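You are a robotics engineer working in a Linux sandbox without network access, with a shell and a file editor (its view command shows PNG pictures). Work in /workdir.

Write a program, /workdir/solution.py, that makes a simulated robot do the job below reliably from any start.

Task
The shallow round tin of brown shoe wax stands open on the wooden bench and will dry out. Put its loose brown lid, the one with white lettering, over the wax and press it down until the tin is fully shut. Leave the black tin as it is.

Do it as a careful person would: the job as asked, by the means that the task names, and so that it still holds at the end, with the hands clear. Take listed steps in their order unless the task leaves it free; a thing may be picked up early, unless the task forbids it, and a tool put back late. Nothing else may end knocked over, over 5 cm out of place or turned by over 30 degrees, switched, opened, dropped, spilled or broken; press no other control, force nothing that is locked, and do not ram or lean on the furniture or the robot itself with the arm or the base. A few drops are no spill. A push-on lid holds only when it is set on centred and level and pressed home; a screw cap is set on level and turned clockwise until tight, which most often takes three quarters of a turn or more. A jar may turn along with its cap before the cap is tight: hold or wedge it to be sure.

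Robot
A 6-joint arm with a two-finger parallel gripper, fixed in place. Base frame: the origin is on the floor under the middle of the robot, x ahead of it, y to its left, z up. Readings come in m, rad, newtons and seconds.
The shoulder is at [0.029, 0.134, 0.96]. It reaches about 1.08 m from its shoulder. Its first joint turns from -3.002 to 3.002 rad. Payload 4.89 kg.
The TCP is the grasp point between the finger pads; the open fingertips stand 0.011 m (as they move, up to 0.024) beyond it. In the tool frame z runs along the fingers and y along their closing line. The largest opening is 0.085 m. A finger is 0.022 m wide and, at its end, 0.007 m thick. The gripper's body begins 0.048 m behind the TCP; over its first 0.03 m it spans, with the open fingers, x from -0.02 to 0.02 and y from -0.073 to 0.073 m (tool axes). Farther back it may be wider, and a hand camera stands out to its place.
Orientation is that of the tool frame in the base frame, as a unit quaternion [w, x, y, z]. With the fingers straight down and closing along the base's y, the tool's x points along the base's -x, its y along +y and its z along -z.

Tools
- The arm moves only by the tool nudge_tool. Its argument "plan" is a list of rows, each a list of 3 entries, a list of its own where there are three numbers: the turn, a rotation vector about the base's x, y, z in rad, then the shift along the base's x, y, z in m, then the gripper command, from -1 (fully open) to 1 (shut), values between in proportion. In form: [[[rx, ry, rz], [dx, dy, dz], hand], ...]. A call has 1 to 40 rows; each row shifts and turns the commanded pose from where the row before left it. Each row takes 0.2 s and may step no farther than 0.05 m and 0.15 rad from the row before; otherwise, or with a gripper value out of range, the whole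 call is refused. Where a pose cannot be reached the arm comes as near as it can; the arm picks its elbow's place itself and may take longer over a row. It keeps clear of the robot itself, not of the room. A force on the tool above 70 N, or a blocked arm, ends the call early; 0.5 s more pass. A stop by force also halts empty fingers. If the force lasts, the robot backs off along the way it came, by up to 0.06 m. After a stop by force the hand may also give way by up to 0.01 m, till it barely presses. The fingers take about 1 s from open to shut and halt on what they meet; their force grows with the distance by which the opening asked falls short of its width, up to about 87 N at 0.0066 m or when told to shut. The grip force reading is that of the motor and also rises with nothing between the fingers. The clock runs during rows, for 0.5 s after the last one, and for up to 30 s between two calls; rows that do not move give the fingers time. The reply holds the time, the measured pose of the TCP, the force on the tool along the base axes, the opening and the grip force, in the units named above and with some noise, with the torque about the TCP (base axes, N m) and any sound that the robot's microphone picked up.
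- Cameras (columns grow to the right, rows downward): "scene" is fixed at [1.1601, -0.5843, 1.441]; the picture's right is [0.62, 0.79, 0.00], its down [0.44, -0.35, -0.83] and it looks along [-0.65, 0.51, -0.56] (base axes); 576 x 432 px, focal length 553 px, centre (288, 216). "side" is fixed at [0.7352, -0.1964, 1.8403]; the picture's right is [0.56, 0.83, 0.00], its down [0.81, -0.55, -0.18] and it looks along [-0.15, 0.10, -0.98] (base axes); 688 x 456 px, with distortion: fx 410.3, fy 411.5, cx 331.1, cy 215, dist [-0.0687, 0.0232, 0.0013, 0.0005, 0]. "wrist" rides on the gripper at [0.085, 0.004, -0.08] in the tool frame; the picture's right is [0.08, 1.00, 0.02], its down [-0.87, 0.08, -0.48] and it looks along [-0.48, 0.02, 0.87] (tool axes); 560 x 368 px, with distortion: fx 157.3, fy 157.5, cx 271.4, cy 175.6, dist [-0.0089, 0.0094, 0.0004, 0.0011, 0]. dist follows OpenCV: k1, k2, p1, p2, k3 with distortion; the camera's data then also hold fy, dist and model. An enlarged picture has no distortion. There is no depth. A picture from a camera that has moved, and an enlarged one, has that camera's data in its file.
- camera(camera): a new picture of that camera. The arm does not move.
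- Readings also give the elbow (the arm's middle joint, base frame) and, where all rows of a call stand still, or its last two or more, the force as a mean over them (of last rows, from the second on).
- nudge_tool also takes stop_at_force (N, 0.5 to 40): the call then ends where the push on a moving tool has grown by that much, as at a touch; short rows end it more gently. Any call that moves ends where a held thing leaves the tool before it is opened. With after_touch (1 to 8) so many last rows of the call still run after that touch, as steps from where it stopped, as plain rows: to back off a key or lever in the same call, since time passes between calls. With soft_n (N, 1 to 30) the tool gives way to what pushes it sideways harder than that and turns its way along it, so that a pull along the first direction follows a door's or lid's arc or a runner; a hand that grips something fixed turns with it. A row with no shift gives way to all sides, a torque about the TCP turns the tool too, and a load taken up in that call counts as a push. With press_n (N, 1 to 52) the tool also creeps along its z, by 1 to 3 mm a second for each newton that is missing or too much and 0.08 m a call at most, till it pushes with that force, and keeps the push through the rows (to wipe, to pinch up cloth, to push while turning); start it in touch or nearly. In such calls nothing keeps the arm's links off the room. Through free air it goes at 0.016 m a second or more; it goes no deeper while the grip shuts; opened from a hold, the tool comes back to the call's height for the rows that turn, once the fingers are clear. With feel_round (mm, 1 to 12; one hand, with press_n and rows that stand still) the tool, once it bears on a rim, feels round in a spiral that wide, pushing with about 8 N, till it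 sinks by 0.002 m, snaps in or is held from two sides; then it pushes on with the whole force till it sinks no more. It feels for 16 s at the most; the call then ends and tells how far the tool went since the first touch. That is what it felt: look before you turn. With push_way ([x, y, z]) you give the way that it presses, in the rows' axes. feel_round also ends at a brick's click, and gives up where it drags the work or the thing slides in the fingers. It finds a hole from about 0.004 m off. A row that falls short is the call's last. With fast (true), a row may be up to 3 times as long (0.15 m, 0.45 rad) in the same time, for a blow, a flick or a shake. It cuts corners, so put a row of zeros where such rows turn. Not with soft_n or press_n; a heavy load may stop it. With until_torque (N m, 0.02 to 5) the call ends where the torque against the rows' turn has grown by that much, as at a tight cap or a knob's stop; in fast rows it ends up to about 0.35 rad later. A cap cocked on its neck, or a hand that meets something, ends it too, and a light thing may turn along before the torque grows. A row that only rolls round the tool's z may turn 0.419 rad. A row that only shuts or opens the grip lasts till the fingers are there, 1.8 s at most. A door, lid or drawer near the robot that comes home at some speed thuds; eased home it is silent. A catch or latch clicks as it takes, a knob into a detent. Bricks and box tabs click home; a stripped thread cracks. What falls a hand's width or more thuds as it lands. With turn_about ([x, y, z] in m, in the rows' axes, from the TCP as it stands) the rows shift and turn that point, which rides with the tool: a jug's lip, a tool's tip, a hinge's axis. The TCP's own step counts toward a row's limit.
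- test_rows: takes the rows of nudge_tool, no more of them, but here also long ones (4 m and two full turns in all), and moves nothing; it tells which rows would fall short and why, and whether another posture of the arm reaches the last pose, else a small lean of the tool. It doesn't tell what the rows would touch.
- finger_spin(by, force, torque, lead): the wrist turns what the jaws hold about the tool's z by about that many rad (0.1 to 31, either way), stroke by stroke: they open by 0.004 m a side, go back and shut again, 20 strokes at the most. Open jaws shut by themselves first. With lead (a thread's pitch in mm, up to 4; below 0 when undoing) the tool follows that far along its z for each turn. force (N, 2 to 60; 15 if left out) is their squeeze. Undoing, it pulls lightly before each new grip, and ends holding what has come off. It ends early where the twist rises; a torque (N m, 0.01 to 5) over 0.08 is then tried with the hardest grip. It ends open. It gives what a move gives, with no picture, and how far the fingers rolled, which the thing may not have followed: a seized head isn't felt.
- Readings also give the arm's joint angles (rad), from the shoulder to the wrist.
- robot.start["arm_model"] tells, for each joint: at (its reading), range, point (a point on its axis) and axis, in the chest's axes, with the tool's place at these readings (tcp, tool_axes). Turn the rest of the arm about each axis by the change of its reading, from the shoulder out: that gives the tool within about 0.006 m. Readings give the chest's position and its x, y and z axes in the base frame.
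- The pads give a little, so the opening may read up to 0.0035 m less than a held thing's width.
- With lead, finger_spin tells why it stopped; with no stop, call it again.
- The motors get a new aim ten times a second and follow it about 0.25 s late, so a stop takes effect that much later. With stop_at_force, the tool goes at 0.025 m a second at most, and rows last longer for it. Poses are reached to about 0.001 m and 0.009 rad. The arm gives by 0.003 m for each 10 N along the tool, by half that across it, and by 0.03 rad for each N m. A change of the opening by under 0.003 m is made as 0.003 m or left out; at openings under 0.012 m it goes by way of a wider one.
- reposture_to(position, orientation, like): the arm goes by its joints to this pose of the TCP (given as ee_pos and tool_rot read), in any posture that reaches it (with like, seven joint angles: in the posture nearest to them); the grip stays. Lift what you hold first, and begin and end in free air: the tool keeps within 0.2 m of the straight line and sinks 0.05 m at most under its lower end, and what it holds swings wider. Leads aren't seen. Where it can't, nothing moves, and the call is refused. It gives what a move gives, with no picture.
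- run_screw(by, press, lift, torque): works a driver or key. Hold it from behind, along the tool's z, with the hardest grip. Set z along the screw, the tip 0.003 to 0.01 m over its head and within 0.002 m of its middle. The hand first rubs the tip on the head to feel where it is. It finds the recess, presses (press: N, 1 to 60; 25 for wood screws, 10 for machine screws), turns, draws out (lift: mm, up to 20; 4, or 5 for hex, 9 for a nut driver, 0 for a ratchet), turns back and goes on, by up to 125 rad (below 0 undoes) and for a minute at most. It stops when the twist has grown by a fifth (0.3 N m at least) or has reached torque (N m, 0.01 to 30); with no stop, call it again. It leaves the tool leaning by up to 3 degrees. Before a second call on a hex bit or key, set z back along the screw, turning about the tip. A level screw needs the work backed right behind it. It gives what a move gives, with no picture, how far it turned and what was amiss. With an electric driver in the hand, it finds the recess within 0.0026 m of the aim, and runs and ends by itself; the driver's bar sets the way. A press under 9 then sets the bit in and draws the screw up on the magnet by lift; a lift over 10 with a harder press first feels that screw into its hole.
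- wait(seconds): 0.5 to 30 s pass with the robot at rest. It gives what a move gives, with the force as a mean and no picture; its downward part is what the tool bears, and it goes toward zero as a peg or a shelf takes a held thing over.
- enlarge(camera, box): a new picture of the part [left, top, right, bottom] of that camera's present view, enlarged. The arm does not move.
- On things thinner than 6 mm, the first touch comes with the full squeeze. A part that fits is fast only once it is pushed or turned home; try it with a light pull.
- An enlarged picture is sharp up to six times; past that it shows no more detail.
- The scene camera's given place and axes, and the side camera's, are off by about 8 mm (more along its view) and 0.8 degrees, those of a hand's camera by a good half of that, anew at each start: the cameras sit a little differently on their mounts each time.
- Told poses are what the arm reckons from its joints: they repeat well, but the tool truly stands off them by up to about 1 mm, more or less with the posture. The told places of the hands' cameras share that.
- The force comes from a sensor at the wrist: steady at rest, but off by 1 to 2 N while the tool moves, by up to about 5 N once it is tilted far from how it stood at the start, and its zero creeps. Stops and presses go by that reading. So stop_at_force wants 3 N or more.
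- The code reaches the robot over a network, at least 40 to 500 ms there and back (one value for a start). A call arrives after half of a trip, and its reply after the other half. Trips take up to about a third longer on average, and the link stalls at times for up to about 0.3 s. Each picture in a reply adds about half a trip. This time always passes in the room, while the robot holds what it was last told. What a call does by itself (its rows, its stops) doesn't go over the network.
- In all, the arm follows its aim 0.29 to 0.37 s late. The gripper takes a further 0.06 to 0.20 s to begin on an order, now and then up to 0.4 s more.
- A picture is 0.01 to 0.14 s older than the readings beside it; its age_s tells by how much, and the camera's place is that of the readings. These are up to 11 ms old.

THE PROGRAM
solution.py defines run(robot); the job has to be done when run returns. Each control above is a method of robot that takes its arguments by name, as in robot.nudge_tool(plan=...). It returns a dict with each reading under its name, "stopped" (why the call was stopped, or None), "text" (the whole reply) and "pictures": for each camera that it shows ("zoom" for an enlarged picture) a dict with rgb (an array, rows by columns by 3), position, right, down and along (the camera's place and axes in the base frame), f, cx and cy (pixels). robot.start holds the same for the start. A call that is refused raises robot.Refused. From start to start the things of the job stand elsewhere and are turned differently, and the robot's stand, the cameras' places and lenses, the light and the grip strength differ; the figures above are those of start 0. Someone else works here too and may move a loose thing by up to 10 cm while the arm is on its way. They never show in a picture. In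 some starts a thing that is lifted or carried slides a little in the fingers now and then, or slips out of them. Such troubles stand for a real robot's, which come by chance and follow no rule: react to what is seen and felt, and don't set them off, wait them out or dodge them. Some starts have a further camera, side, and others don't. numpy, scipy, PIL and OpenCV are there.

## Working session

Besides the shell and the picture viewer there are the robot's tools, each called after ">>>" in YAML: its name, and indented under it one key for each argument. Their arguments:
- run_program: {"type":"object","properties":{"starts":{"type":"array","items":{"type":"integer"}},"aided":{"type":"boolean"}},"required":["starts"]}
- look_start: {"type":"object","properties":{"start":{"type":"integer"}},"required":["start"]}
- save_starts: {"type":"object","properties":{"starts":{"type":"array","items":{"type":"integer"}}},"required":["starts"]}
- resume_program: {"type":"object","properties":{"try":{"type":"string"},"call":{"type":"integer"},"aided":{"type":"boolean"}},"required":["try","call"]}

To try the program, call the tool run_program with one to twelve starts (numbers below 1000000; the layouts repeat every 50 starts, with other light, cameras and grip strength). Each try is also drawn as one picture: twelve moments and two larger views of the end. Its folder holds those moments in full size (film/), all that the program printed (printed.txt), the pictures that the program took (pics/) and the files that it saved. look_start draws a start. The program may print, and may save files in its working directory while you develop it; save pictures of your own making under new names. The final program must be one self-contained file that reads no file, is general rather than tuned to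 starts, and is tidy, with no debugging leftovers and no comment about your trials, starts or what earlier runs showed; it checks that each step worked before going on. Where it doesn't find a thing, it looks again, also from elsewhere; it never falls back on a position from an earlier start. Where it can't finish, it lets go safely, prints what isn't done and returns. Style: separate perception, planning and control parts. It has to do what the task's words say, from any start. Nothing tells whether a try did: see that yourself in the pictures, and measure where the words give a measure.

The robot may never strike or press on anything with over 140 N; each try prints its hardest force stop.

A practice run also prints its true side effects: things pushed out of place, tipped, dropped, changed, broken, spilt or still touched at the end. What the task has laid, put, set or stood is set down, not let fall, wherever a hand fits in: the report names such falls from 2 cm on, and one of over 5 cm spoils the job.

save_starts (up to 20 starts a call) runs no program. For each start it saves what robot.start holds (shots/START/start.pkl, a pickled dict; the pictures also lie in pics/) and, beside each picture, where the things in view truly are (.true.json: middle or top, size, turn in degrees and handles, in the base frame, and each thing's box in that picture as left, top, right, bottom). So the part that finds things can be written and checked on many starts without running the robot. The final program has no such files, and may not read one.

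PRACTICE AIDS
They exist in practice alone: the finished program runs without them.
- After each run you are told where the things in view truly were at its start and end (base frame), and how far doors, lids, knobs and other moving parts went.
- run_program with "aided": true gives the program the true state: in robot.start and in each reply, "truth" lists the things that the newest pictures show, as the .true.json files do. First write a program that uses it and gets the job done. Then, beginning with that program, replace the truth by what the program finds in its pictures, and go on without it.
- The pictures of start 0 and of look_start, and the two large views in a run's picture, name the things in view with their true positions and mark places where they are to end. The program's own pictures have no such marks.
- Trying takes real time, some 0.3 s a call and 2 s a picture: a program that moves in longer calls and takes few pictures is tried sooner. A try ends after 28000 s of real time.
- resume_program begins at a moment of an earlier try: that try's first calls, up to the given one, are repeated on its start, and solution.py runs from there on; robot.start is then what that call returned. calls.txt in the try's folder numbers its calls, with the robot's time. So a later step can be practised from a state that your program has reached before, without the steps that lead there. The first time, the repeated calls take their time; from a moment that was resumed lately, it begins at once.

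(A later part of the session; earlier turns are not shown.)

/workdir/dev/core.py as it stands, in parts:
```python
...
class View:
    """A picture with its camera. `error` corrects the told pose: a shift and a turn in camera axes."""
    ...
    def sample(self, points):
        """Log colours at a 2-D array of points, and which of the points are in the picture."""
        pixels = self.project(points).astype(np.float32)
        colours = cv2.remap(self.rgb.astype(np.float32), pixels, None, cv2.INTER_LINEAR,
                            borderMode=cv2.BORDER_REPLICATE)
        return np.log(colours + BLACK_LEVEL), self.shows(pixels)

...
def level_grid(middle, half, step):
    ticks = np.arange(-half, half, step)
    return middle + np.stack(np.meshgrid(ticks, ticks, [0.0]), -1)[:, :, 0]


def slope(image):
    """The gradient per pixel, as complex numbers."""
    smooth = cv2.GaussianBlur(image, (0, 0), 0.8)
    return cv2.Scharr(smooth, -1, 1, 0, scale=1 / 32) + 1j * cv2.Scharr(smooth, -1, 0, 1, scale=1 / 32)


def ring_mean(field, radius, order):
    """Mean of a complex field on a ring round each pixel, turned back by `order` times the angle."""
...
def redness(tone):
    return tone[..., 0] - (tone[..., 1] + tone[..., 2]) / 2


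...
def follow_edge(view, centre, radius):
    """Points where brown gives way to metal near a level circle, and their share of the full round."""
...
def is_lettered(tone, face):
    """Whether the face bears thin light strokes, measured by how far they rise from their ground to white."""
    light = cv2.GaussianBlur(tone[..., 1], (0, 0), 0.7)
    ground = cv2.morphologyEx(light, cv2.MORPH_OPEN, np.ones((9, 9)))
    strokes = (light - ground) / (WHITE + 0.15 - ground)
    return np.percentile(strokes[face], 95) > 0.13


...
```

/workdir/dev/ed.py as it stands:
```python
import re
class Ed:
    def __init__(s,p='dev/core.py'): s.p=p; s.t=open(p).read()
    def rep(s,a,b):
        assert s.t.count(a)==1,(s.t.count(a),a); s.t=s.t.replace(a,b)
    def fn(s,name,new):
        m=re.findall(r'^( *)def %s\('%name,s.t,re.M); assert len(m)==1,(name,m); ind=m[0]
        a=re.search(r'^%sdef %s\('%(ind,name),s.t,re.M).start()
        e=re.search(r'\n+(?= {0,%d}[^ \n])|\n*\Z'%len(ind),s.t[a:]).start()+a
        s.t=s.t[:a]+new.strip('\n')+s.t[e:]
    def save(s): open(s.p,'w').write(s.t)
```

```bash
cd /workdir && cat dev/show.py; echo ------; cat dev/wrap.py; echo -----; cat dev/x_late.py; echo ----; cat dev/x_lean.py; echo ----; cat dev/sum.sh; ls runs | tail -50; ls dev
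```

```text
import sys,pickle; sys.path.insert(0,'dev')
import core,cv2,numpy as np
ims=[]
for a in sys.argv[1:]:
    r,i=a.split(':'); log,tr=pickle.load(open(f'runs/{r}/log.pkl','rb'))
    p,g,k,w=tr[int(i)]; o=core.trace_disc(p,g); im=p['rgb'][...,::-1].copy()
    if o:
        for q in o.pixels: cv2.circle(im,tuple(int(round(v)) for v in q),1,(0,255,0),-1)
    im=cv2.resize(im,(480,320)); cv2.putText(im,f'{a} {o and o.kind}',(4,16),0,0.5,(0,255,255)); ims.append(im)
while len(ims)%3: ims.append(ims[0]*0)
cv2.imwrite('dev/t.png',np.vstack([np.hstack(ims[i:i+3]) for i in range(0,len(ims),3)]))
------


# ======== development wrapper ========
import pickle as _pk, sys as _sys, traceback as _tb
_run = run
_out = []
def _p(*a): _out.append(' '.join(str(x) for x in a))
def _mm(v): return '(' + ' '.join('%.1f' % (1000 * x) for x in v) + ')'
def _who():
    f = _sys._getframe(2); n = []
    while f:
        if isinstance(f.f_locals.get('self'), Job): n.append(f.f_code.co_name)
        f = f.f_back
    return '/'.join(x for x in n[::-1] if x not in ('run', 'advance', 'go_over') and x[0] != '_')
class _Rob:
    def __init__(s, r): s.r = r; s.start = r.start; s.Refused = r.Refused; s.log = [('start', {}, r.start)]
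    def __getattr__(s, n):
        def call(**k):
            try: r = getattr(s.r, n)(**k)
            except s.Refused as e: _p('!! REFUSED', n, e); raise
            s.log.append((n, k, r))
            if 'ee_pos' in r:
                _p('  m', r['time_s'], _who(), _mm(r['ee_pos']), 'F', r['ft_force'], 'o', r['opening'], r['grip_force'], 'el', r['joint angles'][3], k.get('press_n', ''), (r['stopped'] or '')[:60], 'HEARD ' + str(r['heard']) if 'heard' in r else '')
            elif 'heard' in r['text']: _p('HEARD in', n, r['text'])
            return r
        return call
_ex = Eyes.examine
def _examine(self, place, camera='wrist'):
    d = _ex(self, place, camera)
    _p(' see', len(self.robot.log) - 1, _who(), camera, _mm(place), '->', d and (d.kind, _mm(d.centre), round(d.tilt, 3), 'tool', _mm(self.arm.rotation.inv().apply(d.centre - self.arm.position))))
    return d
Eyes.examine = _examine
_td = trace_disc; _traces = []
def trace_disc(picture, guess):
    o = _td(picture, guess); _traces.append((picture, guess, o and o.kind, _who())); return o
_fc = fit_camera_error
def fit_camera_error(o):
    r = _fc(o); _p('* CAL', _mm(r[0]), 'r %.2f misfit %.2f' % (r[1] * 1000, r[2])); return r
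_gr = Planner.grasp
def _grasp(self, lid, *a):
    g = _gr(self, lid, *a); _p('* GRASP lean %.1f spin %.2f' % (np.degrees(np.linalg.norm(g.lean)), g.heading - course(self.base, lid.centre) - 0.2)); return g
Planner.grasp = _grasp
_si = Setback.__init__
def _sinit(self, *a): _si(self, *a); _p('!! SETBACK', _who(), str(a[0])[:90])
Setback.__init__ = _sinit
def _hook(rob): pass
def run(robot):
    rob = _Rob(robot); _hook(rob)
    try: _run(rob)
    except Exception: _p('!! CRASH', _tb.format_exc()); print('CRASH'); raise
    finally:
        open('trace.txt', 'w').write('\n'.join(_out) + '\n'); _pk.dump((rob.log, _traces), open('log.pkl', 'wb'))
-----
ROUNDS=24
_so=Job.set_on; _offs=[(0.075,0.0),(0.060,0.3),(0.048,-0.3),(0.033,0.0),(0.02,0.3)]
def _set_on(self,tin):
    if _offs:
        d,a=_offs.pop(0); _p('* TEST stale',d)
        tin.centre=tin.centre+d*direction(course(tin.centre,self.eyes.seen[LID].centre)+a)
    return _so(self,tin)
Job.set_on=_set_on
_lk=Job.look
def _look(self):
    l,t=_lk(self); _p('* LOOK',_mm(l.centre-t.centre),'tilt %.2f'%l.tilt,'tin',_mm(t.centre)); return l,t
Job.look=_look
----
ROUNDS=30
_so=Job.set_on; _offs=[(0.066,0),(0.056,0.3),(0.046,-0.3),(0.040,0),(0.030,0),(0.015,0)]
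def _set_on(self,tin):
    if not _offs: return _so(self,tin)
    d,a=_offs.pop(0); lid=self.eyes.seen[LID]
    fake=Disc(TIN,tin.centre+d*direction(course(tin.centre,lid.centre)+a),UP)
    self.arm.move(self.over_tin(lid,fake,CARRY_HEIGHT-TIN_HEIGHT),0.03)
    self.arm.set_opening(FULL_OPENING)
    raise Setback('TEST release at %d'%(d*1000))
Job.set_on=_set_on
_lk=Job.look
def _look(self):
    l,t=_lk(self); _p('* LOOK',_mm(l.centre-t.centre),'tilt %.2f'%l.tilt,'tin',_mm(t.centre)); return l,t
Job.look=_look
----
for d in "$@"; do echo -n "${d##*start}: "; grep -h -E '^\*|^!!|HEARD' $d/trace.txt | sed -E 's/^  m ([0-9.]+) ([a-z_\/]+) .* el [0-9.]+ ([0-9]*) .*HEARD/\2 \3/; s/^\* CAL \([^)]*\)/CAL/; s/^\* //; s/SETBACK //; s/stopped in row//; s/ spin 0.00//' | cut -c1-110 | tr '\n' ';'; echo; done
011_start22
011_start26
011_start27
011_start29
011_start51
011_start54
011_start65
011_start69
011_start72
011_start73
011_start78
012_start1
012_start15
012_start19
012_start2
012_start22
012_start23
012_start25
012_start28
012_start3
012_start4
012_start5
013_start30
013_start31
013_start32
013_start33
013_start34
013_start35
013_start36
013_start37
013_start38
013_start39
014_start40
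014_start41
014_start42
014_start43
014_start44
014_start45
014_start46
014_start47
014_start48
014_start49
015_start43
016_start0
016_start30
016_start44
017_start0
017_start28
017_start33
017_start44
core.py
ed.py
exp1.py
final_v1.py
geo.py
lay.py
m_scene_0.png
m_scene_12.png
m_scene_24.png
m_side_0.png
m_side_12.png
m_side_24.png
m_wrist_0.png
m_wrist_12.png
m_wrist_24.png
mont.py
p1.py
p2.py
res.py
res2.py
show.py
sum.sh
t.png
tile.py
trk.py
tstat.py
wrap.py
x_fall.py
x_grip.py
x_late.py
x_lean.py
x_noside.py
x_tol.py
z43.png
z49.png
zs.py
```

```bash
cd /workdir && cat runs/017_start28/trace.txt | cut -c1-200 | head -220
```

```text
 see 2 calibrate/search/vantages scene (808.0 -286.0 900.0) -> None
 see 3 calibrate/search/vantages scene (704.0 -610.0 900.0) -> ('lid', '(727.8 -594.6 877.6)', 0.016, 'tool', '(-270.2 -224.5 233.2)')
 see 4 calibrate/search/vantages scene (852.0 -576.0 900.0) -> ('tin', '(867.4 -566.5 884.8)', 0.0, 'tool', '(-409.8 -196.1 226.0)')
  m 5.5 calibrate/search (720.3 -593.4 1029.9) F [0.1, 0.1, -0.1] o 0.0853 0.1 el 0.358   
 see 7 calibrate/search wrist (710.3 -583.4 900.0) -> ('lid', '(716.8 -589.7 876.4)', 0.0, 'tool', '(24.6 -4.7 151.5)')
 see 8 calibrate/search wrist (840.3 -559.4 900.0) -> ('tin', '(855.9 -560.9 883.4)', 0.0, 'tool', '(-55.4 112.7 158.5)')
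  m 8.2 calibrate (715.2 -591.7 987.6) F [0.1, -0.9, 0.4] o 0.0853 0.0 el 0.449   
  m 12.6 calibrate (672.5 -582.1 976.0) F [-0.5, -0.5, 0.3] o 0.0853 0.1 el 0.621   
  m 16.8 calibrate (655.2 -634.0 1003.9) F [-0.2, 0.1, -1.1] o 0.0853 0.0 el 0.515   
  m 19.1 calibrate (716.7 -519.7 946.3) F [0.4, -0.4, -0.4] o 0.0853 0.0 el 0.745   
  m 21.8 calibrate (672.0 -563.1 931.5) F [1.3, -1.5, 0.3] o 0.0853 0.0 el 1.457   
* CAL (-2.9 -2.7 -4.4 -5.1 -2.4 0.7) r 34.89 misfit 0.15
  m 23.5 look/locate (672.0 -563.0 937.4) F [1.1, -2.0, 0.2] o 0.0853 0.1 el 1.452   
  m 25.8 look/locate (698.9 -582.5 959.3) F [1.0, -0.5, 0.2] o 0.0853 0.1 el 0.492   
 see 21 look/locate wrist (711.6 -589.6 879.4) -> ('lid', '(711.7 -589.6 879.3)', 0.0, 'tool', '(14.8 -0.3 80.0)')
 see 23 look wrist (716.9 -590.5 887.4) -> ('lid', '(711.7 -589.6 879.4)', 0.0, 'tool', '(14.8 -0.3 79.9)')
 see 23 look wrist (846.9 -558.5 887.4) -> None
  m 28.9 look/locate (823.7 -546.5 956.9) F [0.7, -1.3, -0.2] o 0.0853 0.0 el 0.44   
 see 25 look/locate wrist (855.9 -560.9 883.4) -> ('tin', '(849.1 -561.1 886.7)', 0.0, 'tool', '(9.8 3.4 75.4)')
  m 31.2 look/locate (698.1 -582.4 960.1) F [0.2, 0.5, -0.8] o 0.0853 0.0 el 0.515   
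 see 27 look/locate wrist (711.7 -589.6 879.4) -> ('lid', '(711.6 -589.7 879.1)', 0.0, 'tool', '(14.9 -0.8 81.1)')
* LOOK (-137.5 -28.6 -7.5) tilt 0.00 tin (849.1 -561.1 886.7)
* GRASP lean 20.0 spin 0.00
  m 33.6 pick_up (713.2 -590.3 918.6) F [0.8, -1.0, 0.4] o 0.0853 0.1 el 1.033   
 see 29 pick_up wrist (711.6 -589.7 879.1) -> ('lid', '(711.5 -589.5 879.3)', 0.0, 'tool', '(-15.1 0.1 36.4)')
  m 35.3 pick_up (713.3 -590.4 899.1) F [0.0, -1.3, 1.0] o 0.0853 0.1 el 1.052   
  m 37.7 pick_up/grasp_by_touch (712.0 -590.3 884.9) F [0.4, 0.1, 1.6] o 0.0853 0.6 el 1.072  stopped in row 8: the force on the tool changed by as much a 
  m 38.9 pick_up/grasp_by_touch (713.5 -590.1 888.6) F [0.6, -1.3, -0.3] o 0.0853 0.0 el 1.065   
  m 41.4 pick_up (713.1 -590.1 889.7) F [0.7, -0.8, 2.0] o 0.0769 84.8 el 1.066   
  m 43.0 pick_up (712.8 -590.1 916.8) F [0.1, -1.6, 0.5] o 0.0769 85.1 el 1.035   
 see 35 pick_up/held_lid wrist (711.2 -589.5 906.4) -> ('lid', '(711.6 -589.0 907.0)', 0.0, 'tool', '(-4.9 -0.4 8.7)')
  m 44.9 carry_to_tin (747.6 -583.1 916.9) F [0.2, -1.0, -0.2] o 0.0769 84.8 el 0.918   
 see 37 carry_to_tin wrist (849.1 -561.1 887.4) -> ('tin', '(849.5 -560.9 886.7)', 0.0, 'tool', '(68.7 -61.5 57.3)')
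 see 38 carry_to_tin/held_lid wrist (746.3 -582.1 907.1) -> ('lid', '(745.9 -582.4 906.5)', 0.0, 'tool', '(-5.2 0.1 9.1)')
* TEST stale 0.075
  m 47.3 set_on (777.6 -577.1 919.3) F [0.6, -1.1, 0.2] o 0.0769 84.7 el 0.806   
 see 40 set_on/held_lid wrist (775.9 -576.5 908.9) -> ('lid', '(775.9 -576.4 909.0)', 0.0, 'tool', '(-5.3 -0.0 9.0)')
  m 49.2 set_on (777.4 -577.1 909.6) F [1.2, -1.3, 0.5] o 0.0769 85.3 el 0.819   
  m 50.9 set_on (778.2 -576.6 905.4) F [0.3, -1.6, 0.8] o 0.0769 85.4 el 0.831  stopped in row 5: the force on the tool changed by as much a 
 see 43 set_on/held_lid wrist (776.6 -575.8 895.1) -> ('lid', '(776.6 -575.5 894.9)', 0.0, 'tool', '(-5.5 -0.2 9.2)')
  m 52.7 set_on/release (778.2 -576.6 905.4) F [0.3, -1.1, 0.2] o 0.0853 0.1 el 0.831   
  m 53.9 locate (778.2 -576.9 937.2) F [0.2, -1.0, -0.5] o 0.0853 0.1 el 0.773   
  m 55.6 locate (754.2 -563.5 972.9) F [0.7, -0.1, 0.3] o 0.0853 0.1 el 0.52   
 see 47 locate wrist (776.6 -575.5 894.9) -> ('lid', '(775.5 -575.5 886.6)', 0.212, 'tool', '(12.5 0.8 88.8)')
!! SETBACK  the lid does not lie centred and level on the tin
  m 57.3 let_go/release (754.1 -563.8 972.7) F [0.9, -0.2, 0.3] o 0.0853 0.1 el 0.518   
  m 58.5 let_go (754.2 -563.7 972.7) F [-0.3, -0.4, -0.1] o 0.0853 0.1 el 0.496   
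  m 59.7 look/locate (756.0 -565.3 964.9) F [0.8, -0.9, 0.0] o 0.0853 0.1 el 0.396   
 see 51 look/locate wrist (775.5 -575.5 886.6) -> ('lid', '(775.4 -575.6 886.8)', 0.209, 'tool', '(14.8 0.2 79.8)')
  m 61.8 look/locate (802.9 -483.0 965.8) F [0.3, -0.1, -0.2] o 0.0853 0.0 el 0.368   
 see 53 look/locate wrist (775.4 -575.6 886.8) -> None
  m 63.9 look/locate/search (751.3 -563.0 1014.7) F [0.6, -0.5, -0.1] o 0.0853 0.0 el 0.37   
 see 56 look/locate/search wrist (777.3 -573.0 887.4) -> ('lid', '(775.5 -575.3 886.9)', 0.214, 'tool', '(10.6 -0.5 130.2)')
 see 57 look/locate/search wrist (851.3 -561.0 887.4) -> ('tin', '(849.6 -560.8 886.5)', 0.0, 'tool', '(69.1 -47.5 138.1)')
  m 66.8 look/locate (803.6 -482.7 966.5) F [0.2, -0.9, 0.5] o 0.0853 0.0 el 0.365   
 see 59 look/locate wrist (775.5 -575.3 886.9) -> None
  m 68.9 look/locate/search (750.8 -562.8 1015.0) F [0.7, -1.2, -0.5] o 0.0853 0.0 el 0.374   
 see 62 look/locate/search wrist (776.8 -572.8 887.4) -> ('lid', '(775.4 -575.5 886.9)', 0.212, 'tool', '(11.1 0.0 130.6)')
 see 63 look/locate/search wrist (850.8 -560.8 887.4) -> ('tin', '(849.5 -561.0 886.4)', 0.0, 'tool', '(69.9 -46.8 138.6)')
  m 72.1 look/locate (772.4 -466.5 948.3) F [1.1, -1.2, 1.0] o 0.0853 0.1 el 1.309   
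 see 65 look/locate wrist (775.4 -575.5 886.9) -> ('lid', '(775.6 -576.4 886.7)', 0.206, 'tool', '(15.2 96.0 80.1)')
 see 67 look wrist (778.4 -576.5 887.4) -> ('lid', '(775.7 -576.2 886.7)', 0.207, 'tool', '(15.2 95.9 80.1)')
 see 68 look wrist (852.4 -558.5 887.4) -> ('tin', '(849.8 -561.4 887.1)', 0.0, 'tool', '(66.5 48.7 109.4)')
* LOOK (-74.2 -14.9 -0.4) tilt 0.21 tin (849.8 -561.4 887.1)
  m 76.3 push_flat (772.3 -466.8 948.3) F [0.8, -1.4, 1.1] o 0.0 70.4 el 1.307   
  m 78.2 push_flat (839.7 -569.4 956.1) F [1.0, -0.8, 0.3] o 0.0 70.6 el 0.386   
  m 82.0 push_flat (840.2 -569.8 917.2) F [0.7, -1.6, 0.9] o 0.0 69.8 el 0.457   
  m 86.2 push_flat (776.0 -576.1 916.8) F [1.0, -1.8, 0.7] o 0.0 70.2 el 0.819   
  m 87.4 push_flat (776.6 -576.6 942.0) F [0.5, -1.6, 0.3] o 0.0 70.3 el 0.791   
  m 89.9 push_flat (776.5 -576.7 942.0) F [0.4, -1.7, 0.4] o 0.0848 0.0 el 0.791   
  m 91.5 look/locate (756.7 -566.4 965.1) F [0.3, -1.1, -0.5] o 0.0848 0.1 el 0.356   
 see 76 look/locate wrist (775.7 -576.2 886.7) -> ('lid', '(775.2 -575.3 879.4)', 0.0, 'tool', '(13.4 -0.7 87.1)')
 see 78 look wrist (778.7 -576.4 887.4) -> ('lid', '(775.3 -575.3 879.4)', 0.0, 'tool', '(13.4 -0.8 87.1)')
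 see 79 look wrist (850.7 -560.4 887.4) -> ('tin', '(849.7 -560.9 886.7)', 0.0, 'tool', '(73.5 -47.5 84.6)')
* LOOK (-74.5 -14.4 -7.3) tilt 0.00 tin (849.7 -560.9 886.7)
* GRASP lean 20.0 spin 0.14
  m 95.2 pick_up (775.7 -575.9 920.0) F [0.5, -1.5, -0.2] o 0.0848 0.1 el 0.808   
 see 81 pick_up wrist (775.2 -575.3 879.4) -> ('lid', '(775.1 -575.4 879.4)', 0.0, 'tool', '(-14.5 -0.3 37.9)')
  m 97.1 pick_up (777.0 -575.6 898.8) F [0.3, -0.7, -0.2] o 0.0848 0.1 el 0.827   
  m 99.5 pick_up/grasp_by_touch (776.7 -575.9 885.2) F [1.0, -0.3, 1.3] o 0.0848 0.3 el 0.843  stopped in row 8: the force on the tool changed by as much a 
  m 100.7 pick_up/grasp_by_touch (776.6 -576.0 889.0) F [0.7, -1.0, 0.1] o 0.0848 0.1 el 0.841   
  m 102.8 pick_up (776.5 -576.0 889.5) F [1.0, -1.1, 1.5] o 0.0769 74.3 el 0.841   
  m 105.0 pick_up (776.3 -575.9 918.2) F [0.6, -0.4, 0.0] o 0.0764 91.5 el 0.798   
 see 87 pick_up/held_lid wrist (774.9 -575.2 908.2) -> ('lid', '(774.9 -575.3 908.3)', 0.0, 'tool', '(-4.8 -0.0 8.8)')
  m 106.7 carry_to_tin (748.2 -581.5 918.1) F [1.0, 0.3, 0.2] o 0.0764 15.2 el 0.906   
 see 89 carry_to_tin wrist (849.7 -560.9 887.4) -> ('tin', '(849.8 -561.0 887.0)', 0.0, 'tool', '(75.7 -47.4 61.0)')
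 see 90 carry_to_tin/held_lid wrist (746.8 -581.1 908.1) -> ('lid', '(747.1 -581.2 907.6)', 0.0, 'tool', '(-4.7 -0.1 9.5)')
* TEST stale 0.06
  m 109.1 set_on (798.0 -589.3 919.1) F [0.2, -1.0, 0.3] o 0.0764 91.3 el 0.611   
 see 92 set_on/held_lid wrist (796.9 -588.9 908.6) -> ('lid', '(796.6 -588.6 908.9)', 0.0, 'tool', '(-4.9 -0.3 9.1)')
  m 110.8 set_on (798.5 -590.1 909.5) F [0.8, -1.0, 0.6] o 0.0764 91.4 el 0.639   
  m 112.5 set_on (798.3 -590.1 905.5) F [0.9, -1.1, 0.6] o 0.0764 91.4 el 0.635  stopped in row 5: the force on the tool changed by as much a 
 see 95 set_on/held_lid wrist (797.0 -589.4 895.2) -> ('lid', '(796.8 -590.1 894.9)', 0.0, 'tool', '(-5.0 0.4 9.4)')
  m 114.6 set_on/release (798.4 -590.1 905.5) F [0.9, -0.7, 0.2] o 0.0853 0.0 el 0.635   
  m 115.8 locate (798.5 -590.3 937.1) F [0.8, -0.7, -0.3] o 0.0853 0.1 el 0.576   
  m 117.7 locate (771.4 -577.4 971.4) F [0.7, -0.9, -0.4] o 0.0853 0.1 el 0.391   
 see 99 locate wrist (796.8 -590.1 894.9) -> ('lid', '(795.5 -590.1 888.8)', 0.263, 'tool', '(12.6 0.4 86.1)')
!! SETBACK  the lid does not lie centred and level on the tin
  m 119.4 let_go/release (771.4 -577.4 971.4) F [0.9, -0.7, -0.2] o 0.0853 0.0 el 0.391   
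  m 120.6 let_go (771.4 -577.5 971.4) F [0.9, -1.2, 0.0] o 0.0853 0.1 el 0.391   
  m 123.2 look/locate (768.7 -588.6 965.7) F [1.0, -0.9, -0.3] o 0.0853 0.1 el 0.354   
 see 103 look/locate wrist (795.5 -590.1 888.8) -> ('lid', '(795.7 -590.6 888.3)', 0.262, 'tool', '(15.4 0.5 80.6)')
  m 125.4 look/locate (751.3 -504.4 968.1) F [0.7, -0.6, 0.0] o 0.0853 0.1 el 0.557   
 see 105 look/locate wrist (795.7 -590.6 888.3) -> ('lid', '(795.7 -590.6 889.1)', 0.264, 'tool', '(14.8 95.7 79.2)')
 see 107 look wrist (797.3 -590.4 887.4) -> ('lid', '(795.6 -590.5 889.0)', 0.264, 'tool', '(14.7 95.6 79.2)')
* LOOK (-1.3 -1.1 2.0) tilt 0.26 tin (796.9 -589.4 887.0)
  m 128.9 push_flat (751.3 -504.7 968.2) F [0.6, -0.4, 0.3] o 0.0 65.6 el 0.557   
  m 132.2 push_flat (853.9 -564.3 956.0) F [0.7, -0.5, -0.1] o 0.0 65.4 el 0.387   
  m 136.0 push_flat (853.7 -564.5 917.3) F [1.6, -1.8, 0.0] o 0.0 65.3 el 0.48   
  m 140.2 push_flat (796.3 -590.0 915.5) F [0.8, -1.3, 0.4] o 0.0 65.2 el 0.724   
  m 141.5 push_flat (795.3 -590.8 941.4) F [1.1, -0.9, 0.3] o 0.0 65.7 el 0.688   
  m 143.9 push_flat (795.3 -590.7 941.2) F [1.1, -0.6, 0.2] o 0.0848 0.0 el 0.698   
  m 146.7 look/locate (769.4 -588.3 966.1) F [1.1, -0.1, 0.0] o 0.0848 0.1 el 0.34   
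 see 115 look/locate wrist (795.6 -590.5 889.0) -> ('lid', '(780.9 -593.5 879.1)', 0.0, 'tool', '(-1.4 -2.0 87.9)')
 see 117 look wrist (783.4 -592.3 887.4) -> ('lid', '(780.9 -593.5 879.0)', 0.0, 'tool', '(-1.4 -2.1 87.9)')
 see 118 look wrist (849.4 -560.3 887.4) -> ('tin', '(849.2 -561.2 886.9)', 0.0, 'tool', '(74.0 -10.9 88.2)')
* LOOK (-68.3 -32.3 -7.8) tilt 0.00 tin (849.2 -561.2 886.9)
* GRASP lean 20.0 spin 0.56
  m 150.7 pick_up (782.9 -593.5 920.4) F [1.2, 0.0, -0.5] o 0.0848 0.0 el 0.543   
 see 120 pick_up wrist (780.9 -593.5 879.1) -> ('lid', '(781.1 -593.2 879.4)', 0.0, 'tool', '(-15.6 -0.5 38.0)')
  m 152.6 pick_up (782.4 -593.4 898.8) F [0.7, -0.5, 0.9] o 0.0848 0.0 el 0.588   
  m 154.8 pick_up/grasp_by_touch (782.2 -593.3 885.2) F [1.1, -1.2, 0.7] o 0.0848 0.1 el 0.606  stopped in row 8: the force on the tool changed by as much a 
  m 156.0 pick_up/grasp_by_touch (782.5 -593.4 889.2) F [0.9, -0.8, -0.9] o 0.0848 0.1 el 0.604   
  m 158.7 pick_up (782.0 -593.2 889.4) F [0.5, -1.3, 2.8] o 0.0764 90.8 el 0.604   
  m 160.3 pick_up (783.4 -593.0 917.9) F [0.8, -1.1, 0.1] o 0.0764 48.6 el 0.545   
 see 126 pick_up/held_lid wrist (782.5 -593.0 907.9) -> ('lid', '(782.6 -593.1 907.8)', 0.0, 'tool', '(-4.2 0.1 9.3)')
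  m 162.4 carry_to_tin (755.2 -606.2 918.7) F [1.1, -0.8, 0.6] o 0.0764 91.3 el 0.724   
 see 128 carry_to_tin wrist (849.2 -561.2 887.4) -> ('tin', '(850.4 -560.7 887.0)', 0.0, 'tool', '(71.7 -58.4 59.8)')
 see 129 carry_to_tin/held_lid wrist (754.4 -606.2 908.6) -> ('lid', '(754.3 -606.3 908.1)', 0.0, 'tool', '(-4.5 0.2 9.7)')
* TEST stale 0.048
  m 165.0 set_on (804.4 -567.7 919.0) F [1.4, -1.6, 0.1] o 0.0764 91.5 el 0.648   
 see 131 set_on/held_lid wrist (803.5 -567.8 908.4) -> ('lid', '(802.8 -567.5 908.9)', 0.0, 'tool', '(-4.9 0.1 8.9)')
  m 166.7 set_on (804.1 -567.8 909.6) F [0.5, -0.7, -0.1] o 0.0764 91.0 el 0.663   
  m 168.3 set_on (804.0 -567.7 905.6) F [1.2, -1.2, 0.7] o 0.0764 91.2 el 0.668  stopped in row 5: the force on the tool changed by as much a 
 see 134 set_on/held_lid wrist (802.4 -567.6 895.5) -> ('lid', '(803.0 -567.3 895.0)', 0.0, 'tool', '(-4.6 -0.2 9.6)')
  m 170.4 set_on/release (804.0 -567.7 905.6) F [1.3, -1.3, 0.2] o 0.0853 0.0 el 0.668   
  m 171.7 locate (803.9 -567.8 937.0) F [0.3, -0.1, -0.3] o 0.0853 0.0 el 0.618   
  m 174.1 locate (776.8 -566.3 972.0) F [0.8, -0.9, 0.3] o 0.0853 0.1 el 0.429   
 see 138 locate wrist (803.0 -567.3 895.0) -> None
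  m 176.0 locate/search (768.8 -559.2 1013.4) F [1.5, -1.8, -1.0] o 0.0853 0.0 el 0.508   
 see 141 locate/search wrist (802.8 -567.2 887.4) -> None
 see 143 locate/search/vantages scene (822.0 -272.0 887.4) -> None
 see 145 locate/search/vantages side (800.0 -268.0 887.4) -> None
  m 182.4 locate/search (814.1 -277.7 1017.3) F [0.4, 0.0, 0.2] o 0.0853 0.1 el 0.791   
 see 148 locate/search wrist (796.1 -271.7 887.4) -> None
  m 187.9 locate/search (457.5 -334.9 1137.7) F [1.5, -1.6, 0.9] o 0.0853 0.1 el 2.154   
 see 151 locate/search wrist (809.5 -268.9 887.4) -> None
 see 153 locate/search/vantages scene (822.0 -272.0 887.4) -> None
 see 155 locate/search/vantages side (804.0 -570.0 887.4) -> ('tin', '(851.7 -562.9 885.7)', 0.0, 'tool', '(160.6 8.7 495.0)')
 see 156 locate/search/vantages side (800.0 -268.0 887.4) -> None
  m 196.8 locate/search (814.0 -278.0 1016.4) F [1.3, -0.9, -0.2] o 0.0853 0.0 el 0.787   
 see 159 locate/search wrist (798.0 -272.0 887.4) -> None
  m 201.1 locate/search (577.1 -52.2 1138.2) F [1.5, -0.9, -0.7] o 0.0853 0.1 el 2.15   
 see 162 locate/search wrist (805.1 -276.2 887.4) -> None
 see 164 locate/search/vantages scene (822.0 -272.0 887.4) -> None
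 see 166 locate/search/vantages side (802.0 -570.0 887.4) -> ('tin', '(851.6 -562.9 885.8)', 0.0, 'tool', '(-10.7 535.1 336.8)')
 see 167 locate/search/vantages side (800.0 -268.0 887.4) -> None
  m 208.7 locate/search (813.8 -278.1 1016.8) F [0.7, 0.1, -1.0] o 0.0853 0.1 el 0.787   
 see 170 locate/search wrist (797.8 -272.1 887.4) -> None
  m 213.8 locate/search (516.4 250.3 1137.0) F [1.4, -0.8, -2.0] o 0.0853 0.1 el 2.154   
!! SETBACK locate/search the brown lid is not to be seen
  m 215.4 let_go/release (516.6 250.0 1137.0) F [1.4, -0.9, -2.1] o 0.0853 0.0 el 2.154   
  m 216.6 let_go (516.6 250.0 1137.0) F [1.2, -0.9, -2.0] o 0.0853 0.2 el 2.152   
  m 222.0 look/locate (775.8 -566.6 972.2) F [0.9, -0.5, -0.3] o 0.0853 0.0 el 0.445   
 see 176 look/locate wrist (803.0 -567.3 895.0) -> None
  m 223.9 look/locate/search (768.5 -558.0 1012.8) F [1.3, -0.7, -0.1] o 0.0853 0.0 el 0.515   
 see 179 look/locate/search wrist (802.5 -566.0 887.4) -> ('lid', '(801.2 -568.2 890.6)', 0.334, 'tool', '(8.9 1.3 126.6)')
  m 226.2 look/locate (774.5 -567.5 967.3) F [0.8, -0.7, -0.2] o 0.0853 0.1 el 0.466   
 see 181 look/locate wrist (801.2 -568.2 890.6) -> None
  m 228.1 look/locate/search (767.2 -559.4 1012.8) F [1.1, -0.6, -0.3] o 0.0853 0.0 el 0.51   
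 see 184 look/locate/search wrist (803.2 -567.4 887.4) -> None
 see 186 look/locate/search/vantages scene (822.0 -272.0 887.4) -> None
 see 188 look/locate/search/vantages side (800.0 -268.0 887.4) -> None
  m 234.7 look/locate/search (814.3 -277.2 1017.7) F [0.9, -0.8, -0.3] o 0.0853 0.0 el 0.787   
 see 191 look/locate/search wrist (796.3 -271.2 887.4) -> None
  m 240.2 look/locate/search (458.1 -334.9 1138.7) F [1.8, -2.2, 0.4] o 0.0853 0.1 el 2.147   
 see 194 look/locate/search wrist (810.1 -268.9 887.4) -> None
 see 196 look/locate/search/vantages scene (822.0 -272.0 887.4) -> None
 see 198 look/locate/search/vantages side (802.0 -570.0 887.4) -> ('tin', '(851.7 -562.9 885.7)', 0.0, 'tool', '(161.2 10.5 494.8)')
 see 199 look/locate/search/vantages side (800.0 -268.0 887.4) -> None
  m 249.2 look/locate/search (814.6 -277.9 1017.4) F [0.4, -0.2, -0.3] o 0.0853 0.0 el 0.792   
 see 202 look/locate/search wrist (796.6 -271.9 887.4) -> None
  m 253.5 look/locate/search (577.9 -51.7 1137.6) F [1.6, -1.7, 0.1] o 0.0853 0.0 el 2.149   
 see 205 look/locate/search wrist (805.9 -275.7 887.4) -> None
 see 206 look/locate/search wrist (957.9 -191.7 887.4) -> None
 see 208 look/locate/search/vantages scene (822.0 -272.0 887.4) -> None
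 see 210 look/locate/search/vantages side (800.0 -268.0 887.4) -> None
 see 211 look/locate/search/vantages side (804.0 -570.0 887.4) -> ('tin', '(851.6 -562.9 885.8)', 0.0, 'tool', '(-10.9 536.2 334.8)')
  m 261.6 look/locate/search (814.1 -279.0 1017.9) F [1.2, -0.5, -0.9] o 0.0853 0.1 el 0.78   
 see 214 look/locate/search wrist (798.1 -271.0 887.4) -> None
  m 266.7 look/locate/search (516.5 249.1 1137.3) F [1.5, -0.8, -1.1] o 0.0853 0.0 el 2.152   
!! SETBACK look/locate/search the brown lid is not to be seen
  m 268.3 let_go/release (516.7 248.8 1137.2) F [1.4, -1.1, -0.9] o 0.0853 0.1 el 2.152   
  m 269.5 let_go (516.7 248.8 1137.3) F [1.3, -0.8, -1.1] o 0.0853 0.0 el 2.152   
  m 275.1 look/locate (779.0 -574.4 969.1) F [0.4, -0.4, -0.3] o 0.0853 0.0 el 0.464   
 see 220 look/locate wrist (801.2 -568.2 890.6) -> ('lid', '(801.3 -568.3 891.5)', 0.327, 'tool', '(14.9 1.2 79.5)')
  m 277.1 look/locate (708.3 -542.9 972.5) F [0.6, -0.5, -0.7] o 0.0853 0.1 el 0.637   
 see 222 look/locate wrist (801.3 -568.3 891.5) -> None
  m 279.0 look/locate/search (771.9 -564.4 1014.7) F [0.8, -0.9, -0.3] o 0.0853 0.1 el 0.436   
 see 225 look/locate/search wrist (803.9 -568.4 887.4) -> ('lid', '(801.3 -568.3 890.9)', 0.328, 'tool', '(9.0 1.7 127.0)')
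  m 281.3 look/locate (708.7 -543.2 970.6) F [1.2, -0.3, -0.8] o 0.0853 0.0 el 0.641   
 see 227 look/locate wrist (801.3 -568.3 890.9) -> None
  m 283.2 look/locate/search (771.9 -564.9 1014.0) F [0.7, -0.4, -0.1] o 0.0853 0.0 el 0.428   
 see 230 look/locate/search wrist (803.9 -568.9 887.4) -> ('lid', '(801.2 -568.4 890.5)', 0.327, 'tool', '(9.5 1.6 126.6)')
  m 285.7 look/locate (683.6 -530.4 946.2) F [0.8, -2.7, 0.8] o 0.0853 0.0 el 1.428   
 see 232 look/locate wrist (801.2 -568.4 890.5) -> None
!! SETBACK look/locate the brown lid cannot be measured
  m 287.4 let_go/release (683.8 -530.5 945.9) F [0.8, -2.5, 0.8] o 0.0853 0.0 el 1.428   
  m 288.6 let_go (683.8 -530.5 945.9) F [0.8, -2.4, 0.5] o 0.0853 0.1 el 1.428   
  m 290.3 look/locate (779.4 -574.7 968.2) F [1.1, -0.9, -0.1] o 0.0853 0.0 el 0.461   
 see 236 look/locate wrist (801.2 -568.4 890.5) -> ('lid', '(801.2 -568.3 891.1)', 0.328, 'tool', '(15.5 0.6 78.9)')
  m 292.2 look/locate (708.4 -542.9 971.5) F [1.7, -0.7, -0.5] o 0.0853 0.0 el 0.628   
 see 238 look/locate wrist (801.2 -568.3 891.1) -> None
  m 294.1 look/locate/search (772.3 -565.1 1014.2) F [1.0, -1.1, 0.2] o 0.0853 0.0 el 0.422   
 see 241 look/locate/search wrist (804.3 -569.1 887.4) -> ('lid', '(801.3 -568.4 890.7)', 0.327, 'tool', '(9.1 1.2 126.5)')
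  m 296.6 look/locate (708.4 -543.0 970.8) F [0.2, -0.3, 0.0] o 0.0853 0.1 el 0.644   
 see 243 look/locate wrist (801.3 -568.4 890.7) -> None
  m 298.7 look/locate/search (772.6 -565.4 1014.7) F [0.7, -1.3, -0.3] o 0.0853 0.0 el 0.435   
 see 246 look/locate/search wrist (802.6 -569.4 887.4) -> ('lid', '(801.4 -568.6 890.9)', 0.327, 'tool', '(9.7 0.3 126.8)')
  m 301.2 look/locate (683.7 -531.0 945.9) F [1.9, -1.5, 0.8] o 0.0853 0.1 el 1.424   
```

```bash
cd /workdir && cat > dev/tw.py <<'EOF'
import sys,pickle,glob; sys.path.insert(0,'dev')
from core import *
from multiprocessing import Pool
def stats(picture,guess):
    view = View(picture)
    step = 0.0006
    grid = level_grid(guess, 0.075, step)
    tone, seen = view.sample(grid)
    fall = -slope(redness(tone))
    fall *= seen / (abs(fall) + 0.02)
    radii = np.arange(0.028, 0.043, step)
    scores = np.array([ring_mean(fall, radius / step, 1) for radius in radii])
    size, row, column = np.unravel_index(scores.argmax(), scores.shape)
    centre, radius = grid[row, column], radii[size]
    edge, share = follow_edge(view, centre, radius)
    face = seen & (np.linalg.norm(grid - centre, axis=-1) < 0.75 * radius)
    if len(edge)<5 or not face.any(): return (scores.max(),share,0,0,0,0)
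    sides, _ = view.sample(centre + (edge - centre) * np.array([0.965, 1.025])[:, None, None])
    inside, outside = redness(sides)
    return (scores.max(),share,np.percentile(inside,75),np.median(inside-outside),np.median(redness(tone)[face]),is_lettered(tone,face))
def one(f):
    cv2.setNumThreads(1)
    try: log,tr=pickle.load(open(f,'rb'))
    except Exception as e: return []
    out=[]
    for i,t in enumerate(tr):
        try: out.append((f.split('/')[1],i,t[2],*stats(t[0],t[1])))
        except Exception as e: pass
    return out
if __name__=='__main__':
    fs=sorted(glob.glob('runs/*/log.pkl'))
    with Pool() as p: r=sum(p.map(one,fs),[])
    pickle.dump(r,open('dev/tw.pkl','wb')); print(len(fs),len(r))
EOF
nproc; time python3 dev/tw.py
```

```text
2
70 2667
real	5m38.192s
user	8m57.084s
sys	0m12.508s
```

```bash
cd /workdir && cat > dev/tw2.py <<'EOF'
import pickle,numpy as np
r=pickle.load(open('dev/tw.pkl','rb'))
def cur(x):
    _,_,_,ring,share,ins,dif,face,let=x
    if share<0.5: return False
    c=ins if ring>0.45 else face
    return not (c<0.12 or dif<0.1)
rej=[x for x in r if not cur(x)]
print(len(rej))
for x in sorted(rej,key=lambda x:-x[4])[:90]:
    print('%s:%d'%x[:2],x[2],'ring %.2f share %.2f ins %.2f dif %.2f face %.2f let %d'%x[3:])
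EOF
python3 dev/tw2.py
```

```text
345
017_start28:114 None ring 0.32 share 0.80 ins 0.24 dif 0.20 face 0.02 let 1
017_start28:98 None ring 0.33 share 0.79 ins 0.24 dif 0.20 face 0.02 let 1
017_start28:53 None ring 0.34 share 0.78 ins 0.22 dif 0.20 face 0.07 let 1
017_start28:68 None ring 0.34 share 0.76 ins 0.22 dif 0.21 face 0.08 let 1
017_start28:99 None ring 0.33 share 0.75 ins 0.19 dif 0.21 face 0.02 let 1
017_start28:71 None ring 0.39 share 0.75 ins 0.22 dif 0.25 face 0.12 let 1
017_start28:54 None ring 0.39 share 0.75 ins 0.22 dif 0.24 face 0.12 let 1
017_start28:115 None ring 0.33 share 0.75 ins 0.18 dif 0.21 face 0.02 let 1
017_start28:70 None ring 0.35 share 0.73 ins 0.23 dif 0.22 face 0.09 let 1
009_start3:41 None ring 0.38 share 0.73 ins 0.22 dif 0.22 face 0.10 let 1
017_start28:22 None ring 0.39 share 0.64 ins 0.33 dif 0.30 face 0.11 let 1
017_start28:25 None ring 0.38 share 0.64 ins 0.33 dif 0.31 face 0.11 let 1
011_start65:0 None ring 0.32 share 0.55 ins 0.32 dif 0.29 face 0.04 let 1
007_start3:0 None ring 0.32 share 0.55 ins 0.22 dif 0.27 face -0.09 let 1
009_start3:0 None ring 0.32 share 0.55 ins 0.22 dif 0.27 face -0.09 let 1
012_start3:0 None ring 0.32 share 0.55 ins 0.22 dif 0.27 face -0.09 let 1
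017_start28:100 None ring 0.32 share 0.55 ins 0.34 dif 0.35 face -0.04 let 1
017_start28:104 None ring 0.32 share 0.55 ins 0.34 dif 0.35 face -0.04 let 1
017_start28:110 None ring 0.33 share 0.55 ins 0.35 dif 0.36 face -0.04 let 1
017_start28:121 None ring 0.32 share 0.55 ins 0.35 dif 0.36 face -0.04 let 1
007_start6:0 None ring 0.28 share 0.55 ins 0.30 dif 0.26 face -0.02 let 1
017_start28:116 None ring 0.33 share 0.54 ins 0.35 dif 0.36 face -0.04 let 1
005_start28:0 None ring 0.31 share 0.54 ins 0.33 dif 0.34 face -0.04 let 1
012_start28:0 None ring 0.31 share 0.54 ins 0.33 dif 0.34 face -0.04 let 1
017_start28:0 None ring 0.31 share 0.54 ins 0.33 dif 0.34 face -0.04 let 1
017_start28:76 None ring 0.33 share 0.54 ins 0.34 dif 0.36 face -0.04 let 1
011_start73:0 None ring 0.32 share 0.54 ins 0.26 dif 0.30 face -0.06 let 1
017_start28:55 None ring 0.32 share 0.54 ins 0.34 dif 0.36 face -0.04 let 1
017_start28:72 None ring 0.33 share 0.54 ins 0.34 dif 0.36 face -0.04 let 1
017_start28:82 None ring 0.34 share 0.54 ins 0.35 dif 0.36 face -0.04 let 1
017_start28:126 None ring 0.33 share 0.54 ins 0.35 dif 0.36 face -0.04 let 1
017_start28:59 None ring 0.33 share 0.54 ins 0.34 dif 0.36 face -0.04 let 1
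012_start3:13 None ring 0.30 share 0.54 ins 0.23 dif 0.26 face -0.08 let 1
010_start20:23 None ring 0.32 share 0.54 ins 0.37 dif 0.29 face 0.06 let 1
010_start16:12 None ring 0.33 share 0.53 ins 0.29 dif 0.27 face -0.02 let 1
012_start23:8 None ring 0.34 share 0.53 ins 0.32 dif 0.33 face -0.07 let 1
012_start19:3 None ring 0.32 share 0.53 ins 0.31 dif 0.34 face -0.09 let 1
017_start28:64 None ring 0.31 share 0.53 ins 0.35 dif 0.36 face -0.04 let 1
012_start4:49 None ring 0.30 share 0.53 ins 0.27 dif 0.27 face -0.08 let 1
008_start7:18 None ring 0.30 share 0.53 ins 0.30 dif 0.31 face -0.08 let 1
008_start7:30 None ring 0.28 share 0.52 ins 0.30 dif 0.32 face -0.08 let 1
006_start1:0 None ring 0.23 share 0.52 ins 0.35 dif 0.30 face -0.09 let 1
008_start23:27 None ring 0.32 share 0.52 ins 0.31 dif 0.32 face -0.07 let 1
008_start23:34 None ring 0.31 share 0.52 ins 0.31 dif 0.32 face -0.07 let 1
009_start3:65 None ring 0.31 share 0.52 ins 0.23 dif 0.25 face -0.07 let 1
009_start4:11 None ring 0.29 share 0.52 ins 0.27 dif 0.27 face -0.08 let 1
010_start1:0 None ring 0.23 share 0.52 ins 0.35 dif 0.30 face -0.09 let 1
012_start1:0 None ring 0.23 share 0.52 ins 0.35 dif 0.30 face -0.09 let 1
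007_start10:0 None ring 0.23 share 0.52 ins 0.33 dif 0.26 face -0.01 let 1
008_start10:0 None ring 0.23 share 0.52 ins 0.33 dif 0.26 face -0.01 let 1
008_start7:24 None ring 0.29 share 0.52 ins 0.30 dif 0.31 face -0.08 let 1
010_start20:0 None ring 0.19 share 0.52 ins 0.38 dif 0.26 face 0.04 let 1
010_start22:0 None ring 0.29 share 0.52 ins 0.25 dif 0.29 face -0.10 let 1
011_start22:0 None ring 0.29 share 0.52 ins 0.25 dif 0.29 face -0.10 let 1
007_start11:3 None ring 0.28 share 0.52 ins 0.31 dif 0.29 face -0.04 let 1
007_start8:0 None ring 0.23 share 0.52 ins 0.33 dif 0.28 face -0.03 let 1
011_start51:10 None ring 0.33 share 0.52 ins 0.32 dif 0.26 face 0.01 let 1
012_start5:3 None ring 0.28 share 0.52 ins 0.36 dif 0.26 face 0.04 let 1
007_start5:11 None ring 0.31 share 0.52 ins 0.36 dif 0.27 face 0.04 let 1
007_start8:5 None ring 0.28 share 0.52 ins 0.31 dif 0.30 face -0.06 let 1
009_start3:11 None ring 0.30 share 0.52 ins 0.23 dif 0.26 face -0.08 let 1
009_start3:76 None ring 0.29 share 0.52 ins 0.23 dif 0.25 face -0.07 let 1
010_start19:0 None ring 0.22 share 0.52 ins 0.32 dif 0.28 face -0.07 let 1
012_start19:0 None ring 0.22 share 0.52 ins 0.33 dif 0.28 face -0.07 let 1
010_start16:0 None ring 0.27 share 0.52 ins 0.25 dif 0.26 face -0.06 let 1
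016_start0:4 None ring 0.30 share 0.52 ins 0.45 dif 0.34 face 0.04 let 1
006_start4:11 None ring 0.30 share 0.52 ins 0.27 dif 0.27 face -0.08 let 1
009_start3:53 None ring 0.28 share 0.52 ins 0.24 dif 0.25 face -0.07 let 1
005_start23:16 None ring 0.33 share 0.51 ins 0.31 dif 0.32 face -0.07 let 1
007_start5:0 None ring 0.14 share 0.51 ins 0.39 dif 0.26 face 0.04 let 1
009_start3:87 None ring 0.29 share 0.51 ins 0.23 dif 0.26 face -0.07 let 1
012_start3:16 None ring 0.29 share 0.51 ins 0.23 dif 0.26 face -0.08 let 1
012_start5:0 None ring 0.14 share 0.51 ins 0.39 dif 0.26 face 0.04 let 1
008_start23:21 None ring 0.30 share 0.51 ins 0.32 dif 0.32 face -0.07 let 1
009_start0:4 None ring 0.30 share 0.51 ins 0.45 dif 0.34 face 0.04 let 1
010_start20:20 None ring 0.30 share 0.51 ins 0.38 dif 0.28 face 0.03 let 1
016_start30:5 None ring 0.27 share 0.51 ins 0.28 dif 0.26 face -0.03 let 1
017_start0:4 None ring 0.29 share 0.51 ins 0.45 dif 0.35 face 0.04 let 1
017_start0:72 None ring 0.26 share 0.51 ins 0.51 dif 0.38 face 0.05 let 1
005_start0:4 None ring 0.30 share 0.51 ins 0.45 dif 0.35 face 0.04 let 1
007_start7:4 None ring 0.25 share 0.51 ins 0.30 dif 0.29 face -0.07 let 1
009_start3:57 None ring 0.29 share 0.51 ins 0.24 dif 0.25 face -0.07 let 1
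009_start3:83 None ring 0.29 share 0.51 ins 0.23 dif 0.25 face -0.07 let 1
010_start21:3 None ring 0.25 share 0.51 ins 0.32 dif 0.26 face -0.02 let 1
008_start23:14 None ring 0.34 share 0.51 ins 0.31 dif 0.32 face -0.07 let 1
010_start24:12 None ring 0.32 share 0.51 ins 0.36 dif 0.26 face 0.03 let 1
010_start14:0 None ring 0.26 share 0.51 ins 0.27 dif 0.27 face -0.09 let 1
010_start14:5 None ring 0.27 share 0.51 ins 0.21 dif 0.27 face -0.12 let 1
010_start18:3 None ring 0.27 share 0.51 ins 0.31 dif 0.27 face -0.02 let 1
011_start122:1 None ring 0.23 share 0.51 ins 0.31 dif 0.28 face -0.08 let 1
```

```bash
cd /workdir && cp dev/core.py dev/final_v2.py && python3 - <<'EOF'
import sys; sys.path.insert(0,'dev')
from ed import Ed
e=Ed()
e.rep("""    colour = np.percentile(inside, 75) if scores.max() > 0.45 else np.median(redness(tone)[face])
""","""    plain = scores.max() > 0.45 or share > 0.7
    colour = np.percentile(inside, 75) if plain else np.median(redness(tone)[face])
""")
e.save()
EOF
diff dev/final_v2.py dev/core.py; cat dev/core.py dev/wrap.py dev/x_late.py > solution.py
```

```text
232c232,233
<     colour = np.percentile(inside, 75) if scores.max() > 0.45 else np.median(redness(tone)[face])
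---
>     plain = scores.max() > 0.45 or share > 0.7
>     colour = np.percentile(inside, 75) if plain else np.median(redness(tone)[face])
```

>>> run_program:
  starts: [28,3]
  aided: true

```text
start 28: the program ran to its end; ended at 424 s after 331 calls; force stops 0; side effects: none; picture: runs/018_start28/film.png
truly, at the start (base frame, m): shoe wax tin middle [0.85, -0.56, 0.879], turned -38.0 degrees; wax tin lid middle [0.712, -0.589, 0.875], turned -102.0 degrees; wax tin lid middle [0.8, -0.27, 0.891], turned -95.0 degrees; shoe wax tin middle [0.8, -0.27, 0.879], turned -95.0 degrees
truly, at the end (base frame, m): shoe wax tin middle [0.85, -0.56, 0.879], turned -38.0 degrees; wax tin lid middle [0.85, -0.56, 0.891], turned -98.0 degrees; wax tin lid middle [0.8, -0.27, 0.891], turned -95.0 degrees; shoe wax tin middle [0.8, -0.27, 0.879], turned -95.0 degrees; flannel middle [1.004, -0.765, 0.874], its own corners [[0.922, -0.647, 0.874], [0.886, -0.84, 0.874], [1.08, -0.878, 0.875], [1.117, -0.685, 0.874]], 100% lying open; checked napkin middle [1.076, -0.438, 0.871], its own corners [[0.951, -0.303, 0.871], [0.941, -0.563, 0.871], [1.201, -0.572, 0.871], [1.211, -0.313, 0.871]], 100% lying open; dosing cup middle [1.165, -0.686, 0.902], turned -147.0 degrees
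The brown tin is shut.

start 3: the program ran to its end; ended at 337 s after 275 calls; force stops 0; side effects: none; picture: runs/018_start3/film.png
truly, at the start (base frame, m): shoe wax tin middle [0.822, -0.039, 0.879], turned 153.0 degrees
truly, at the end (base frame, m): shoe wax tin middle [0.822, -0.043, 0.879], turned 153.0 degrees; wax tin lid middle [0.822, -0.043, 0.891], turned -80.0 degrees; wax tin lid middle [0.838, 0.151, 0.891], turned -87.0 degrees; shoe wax tin middle [0.838, 0.151, 0.879], turned -87.0 degrees; tea towel middle [1.102, 0.091, 0.872], its own corners [[0.967, 0.274, 0.877], [0.989, -0.079, 0.875], [1.218, -0.084, 0.874], [1.198, 0.27, 0.872]], 100% lying open; checked napkin middle [1.152, -0.273, 0.871], its own corners [[1.009, -0.158, 0.871], [1.036, -0.416, 0.871], [1.295, -0.389, 0.871], [1.267, -0.13, 0.871]], 100% lying open
The brown tin is shut.
```

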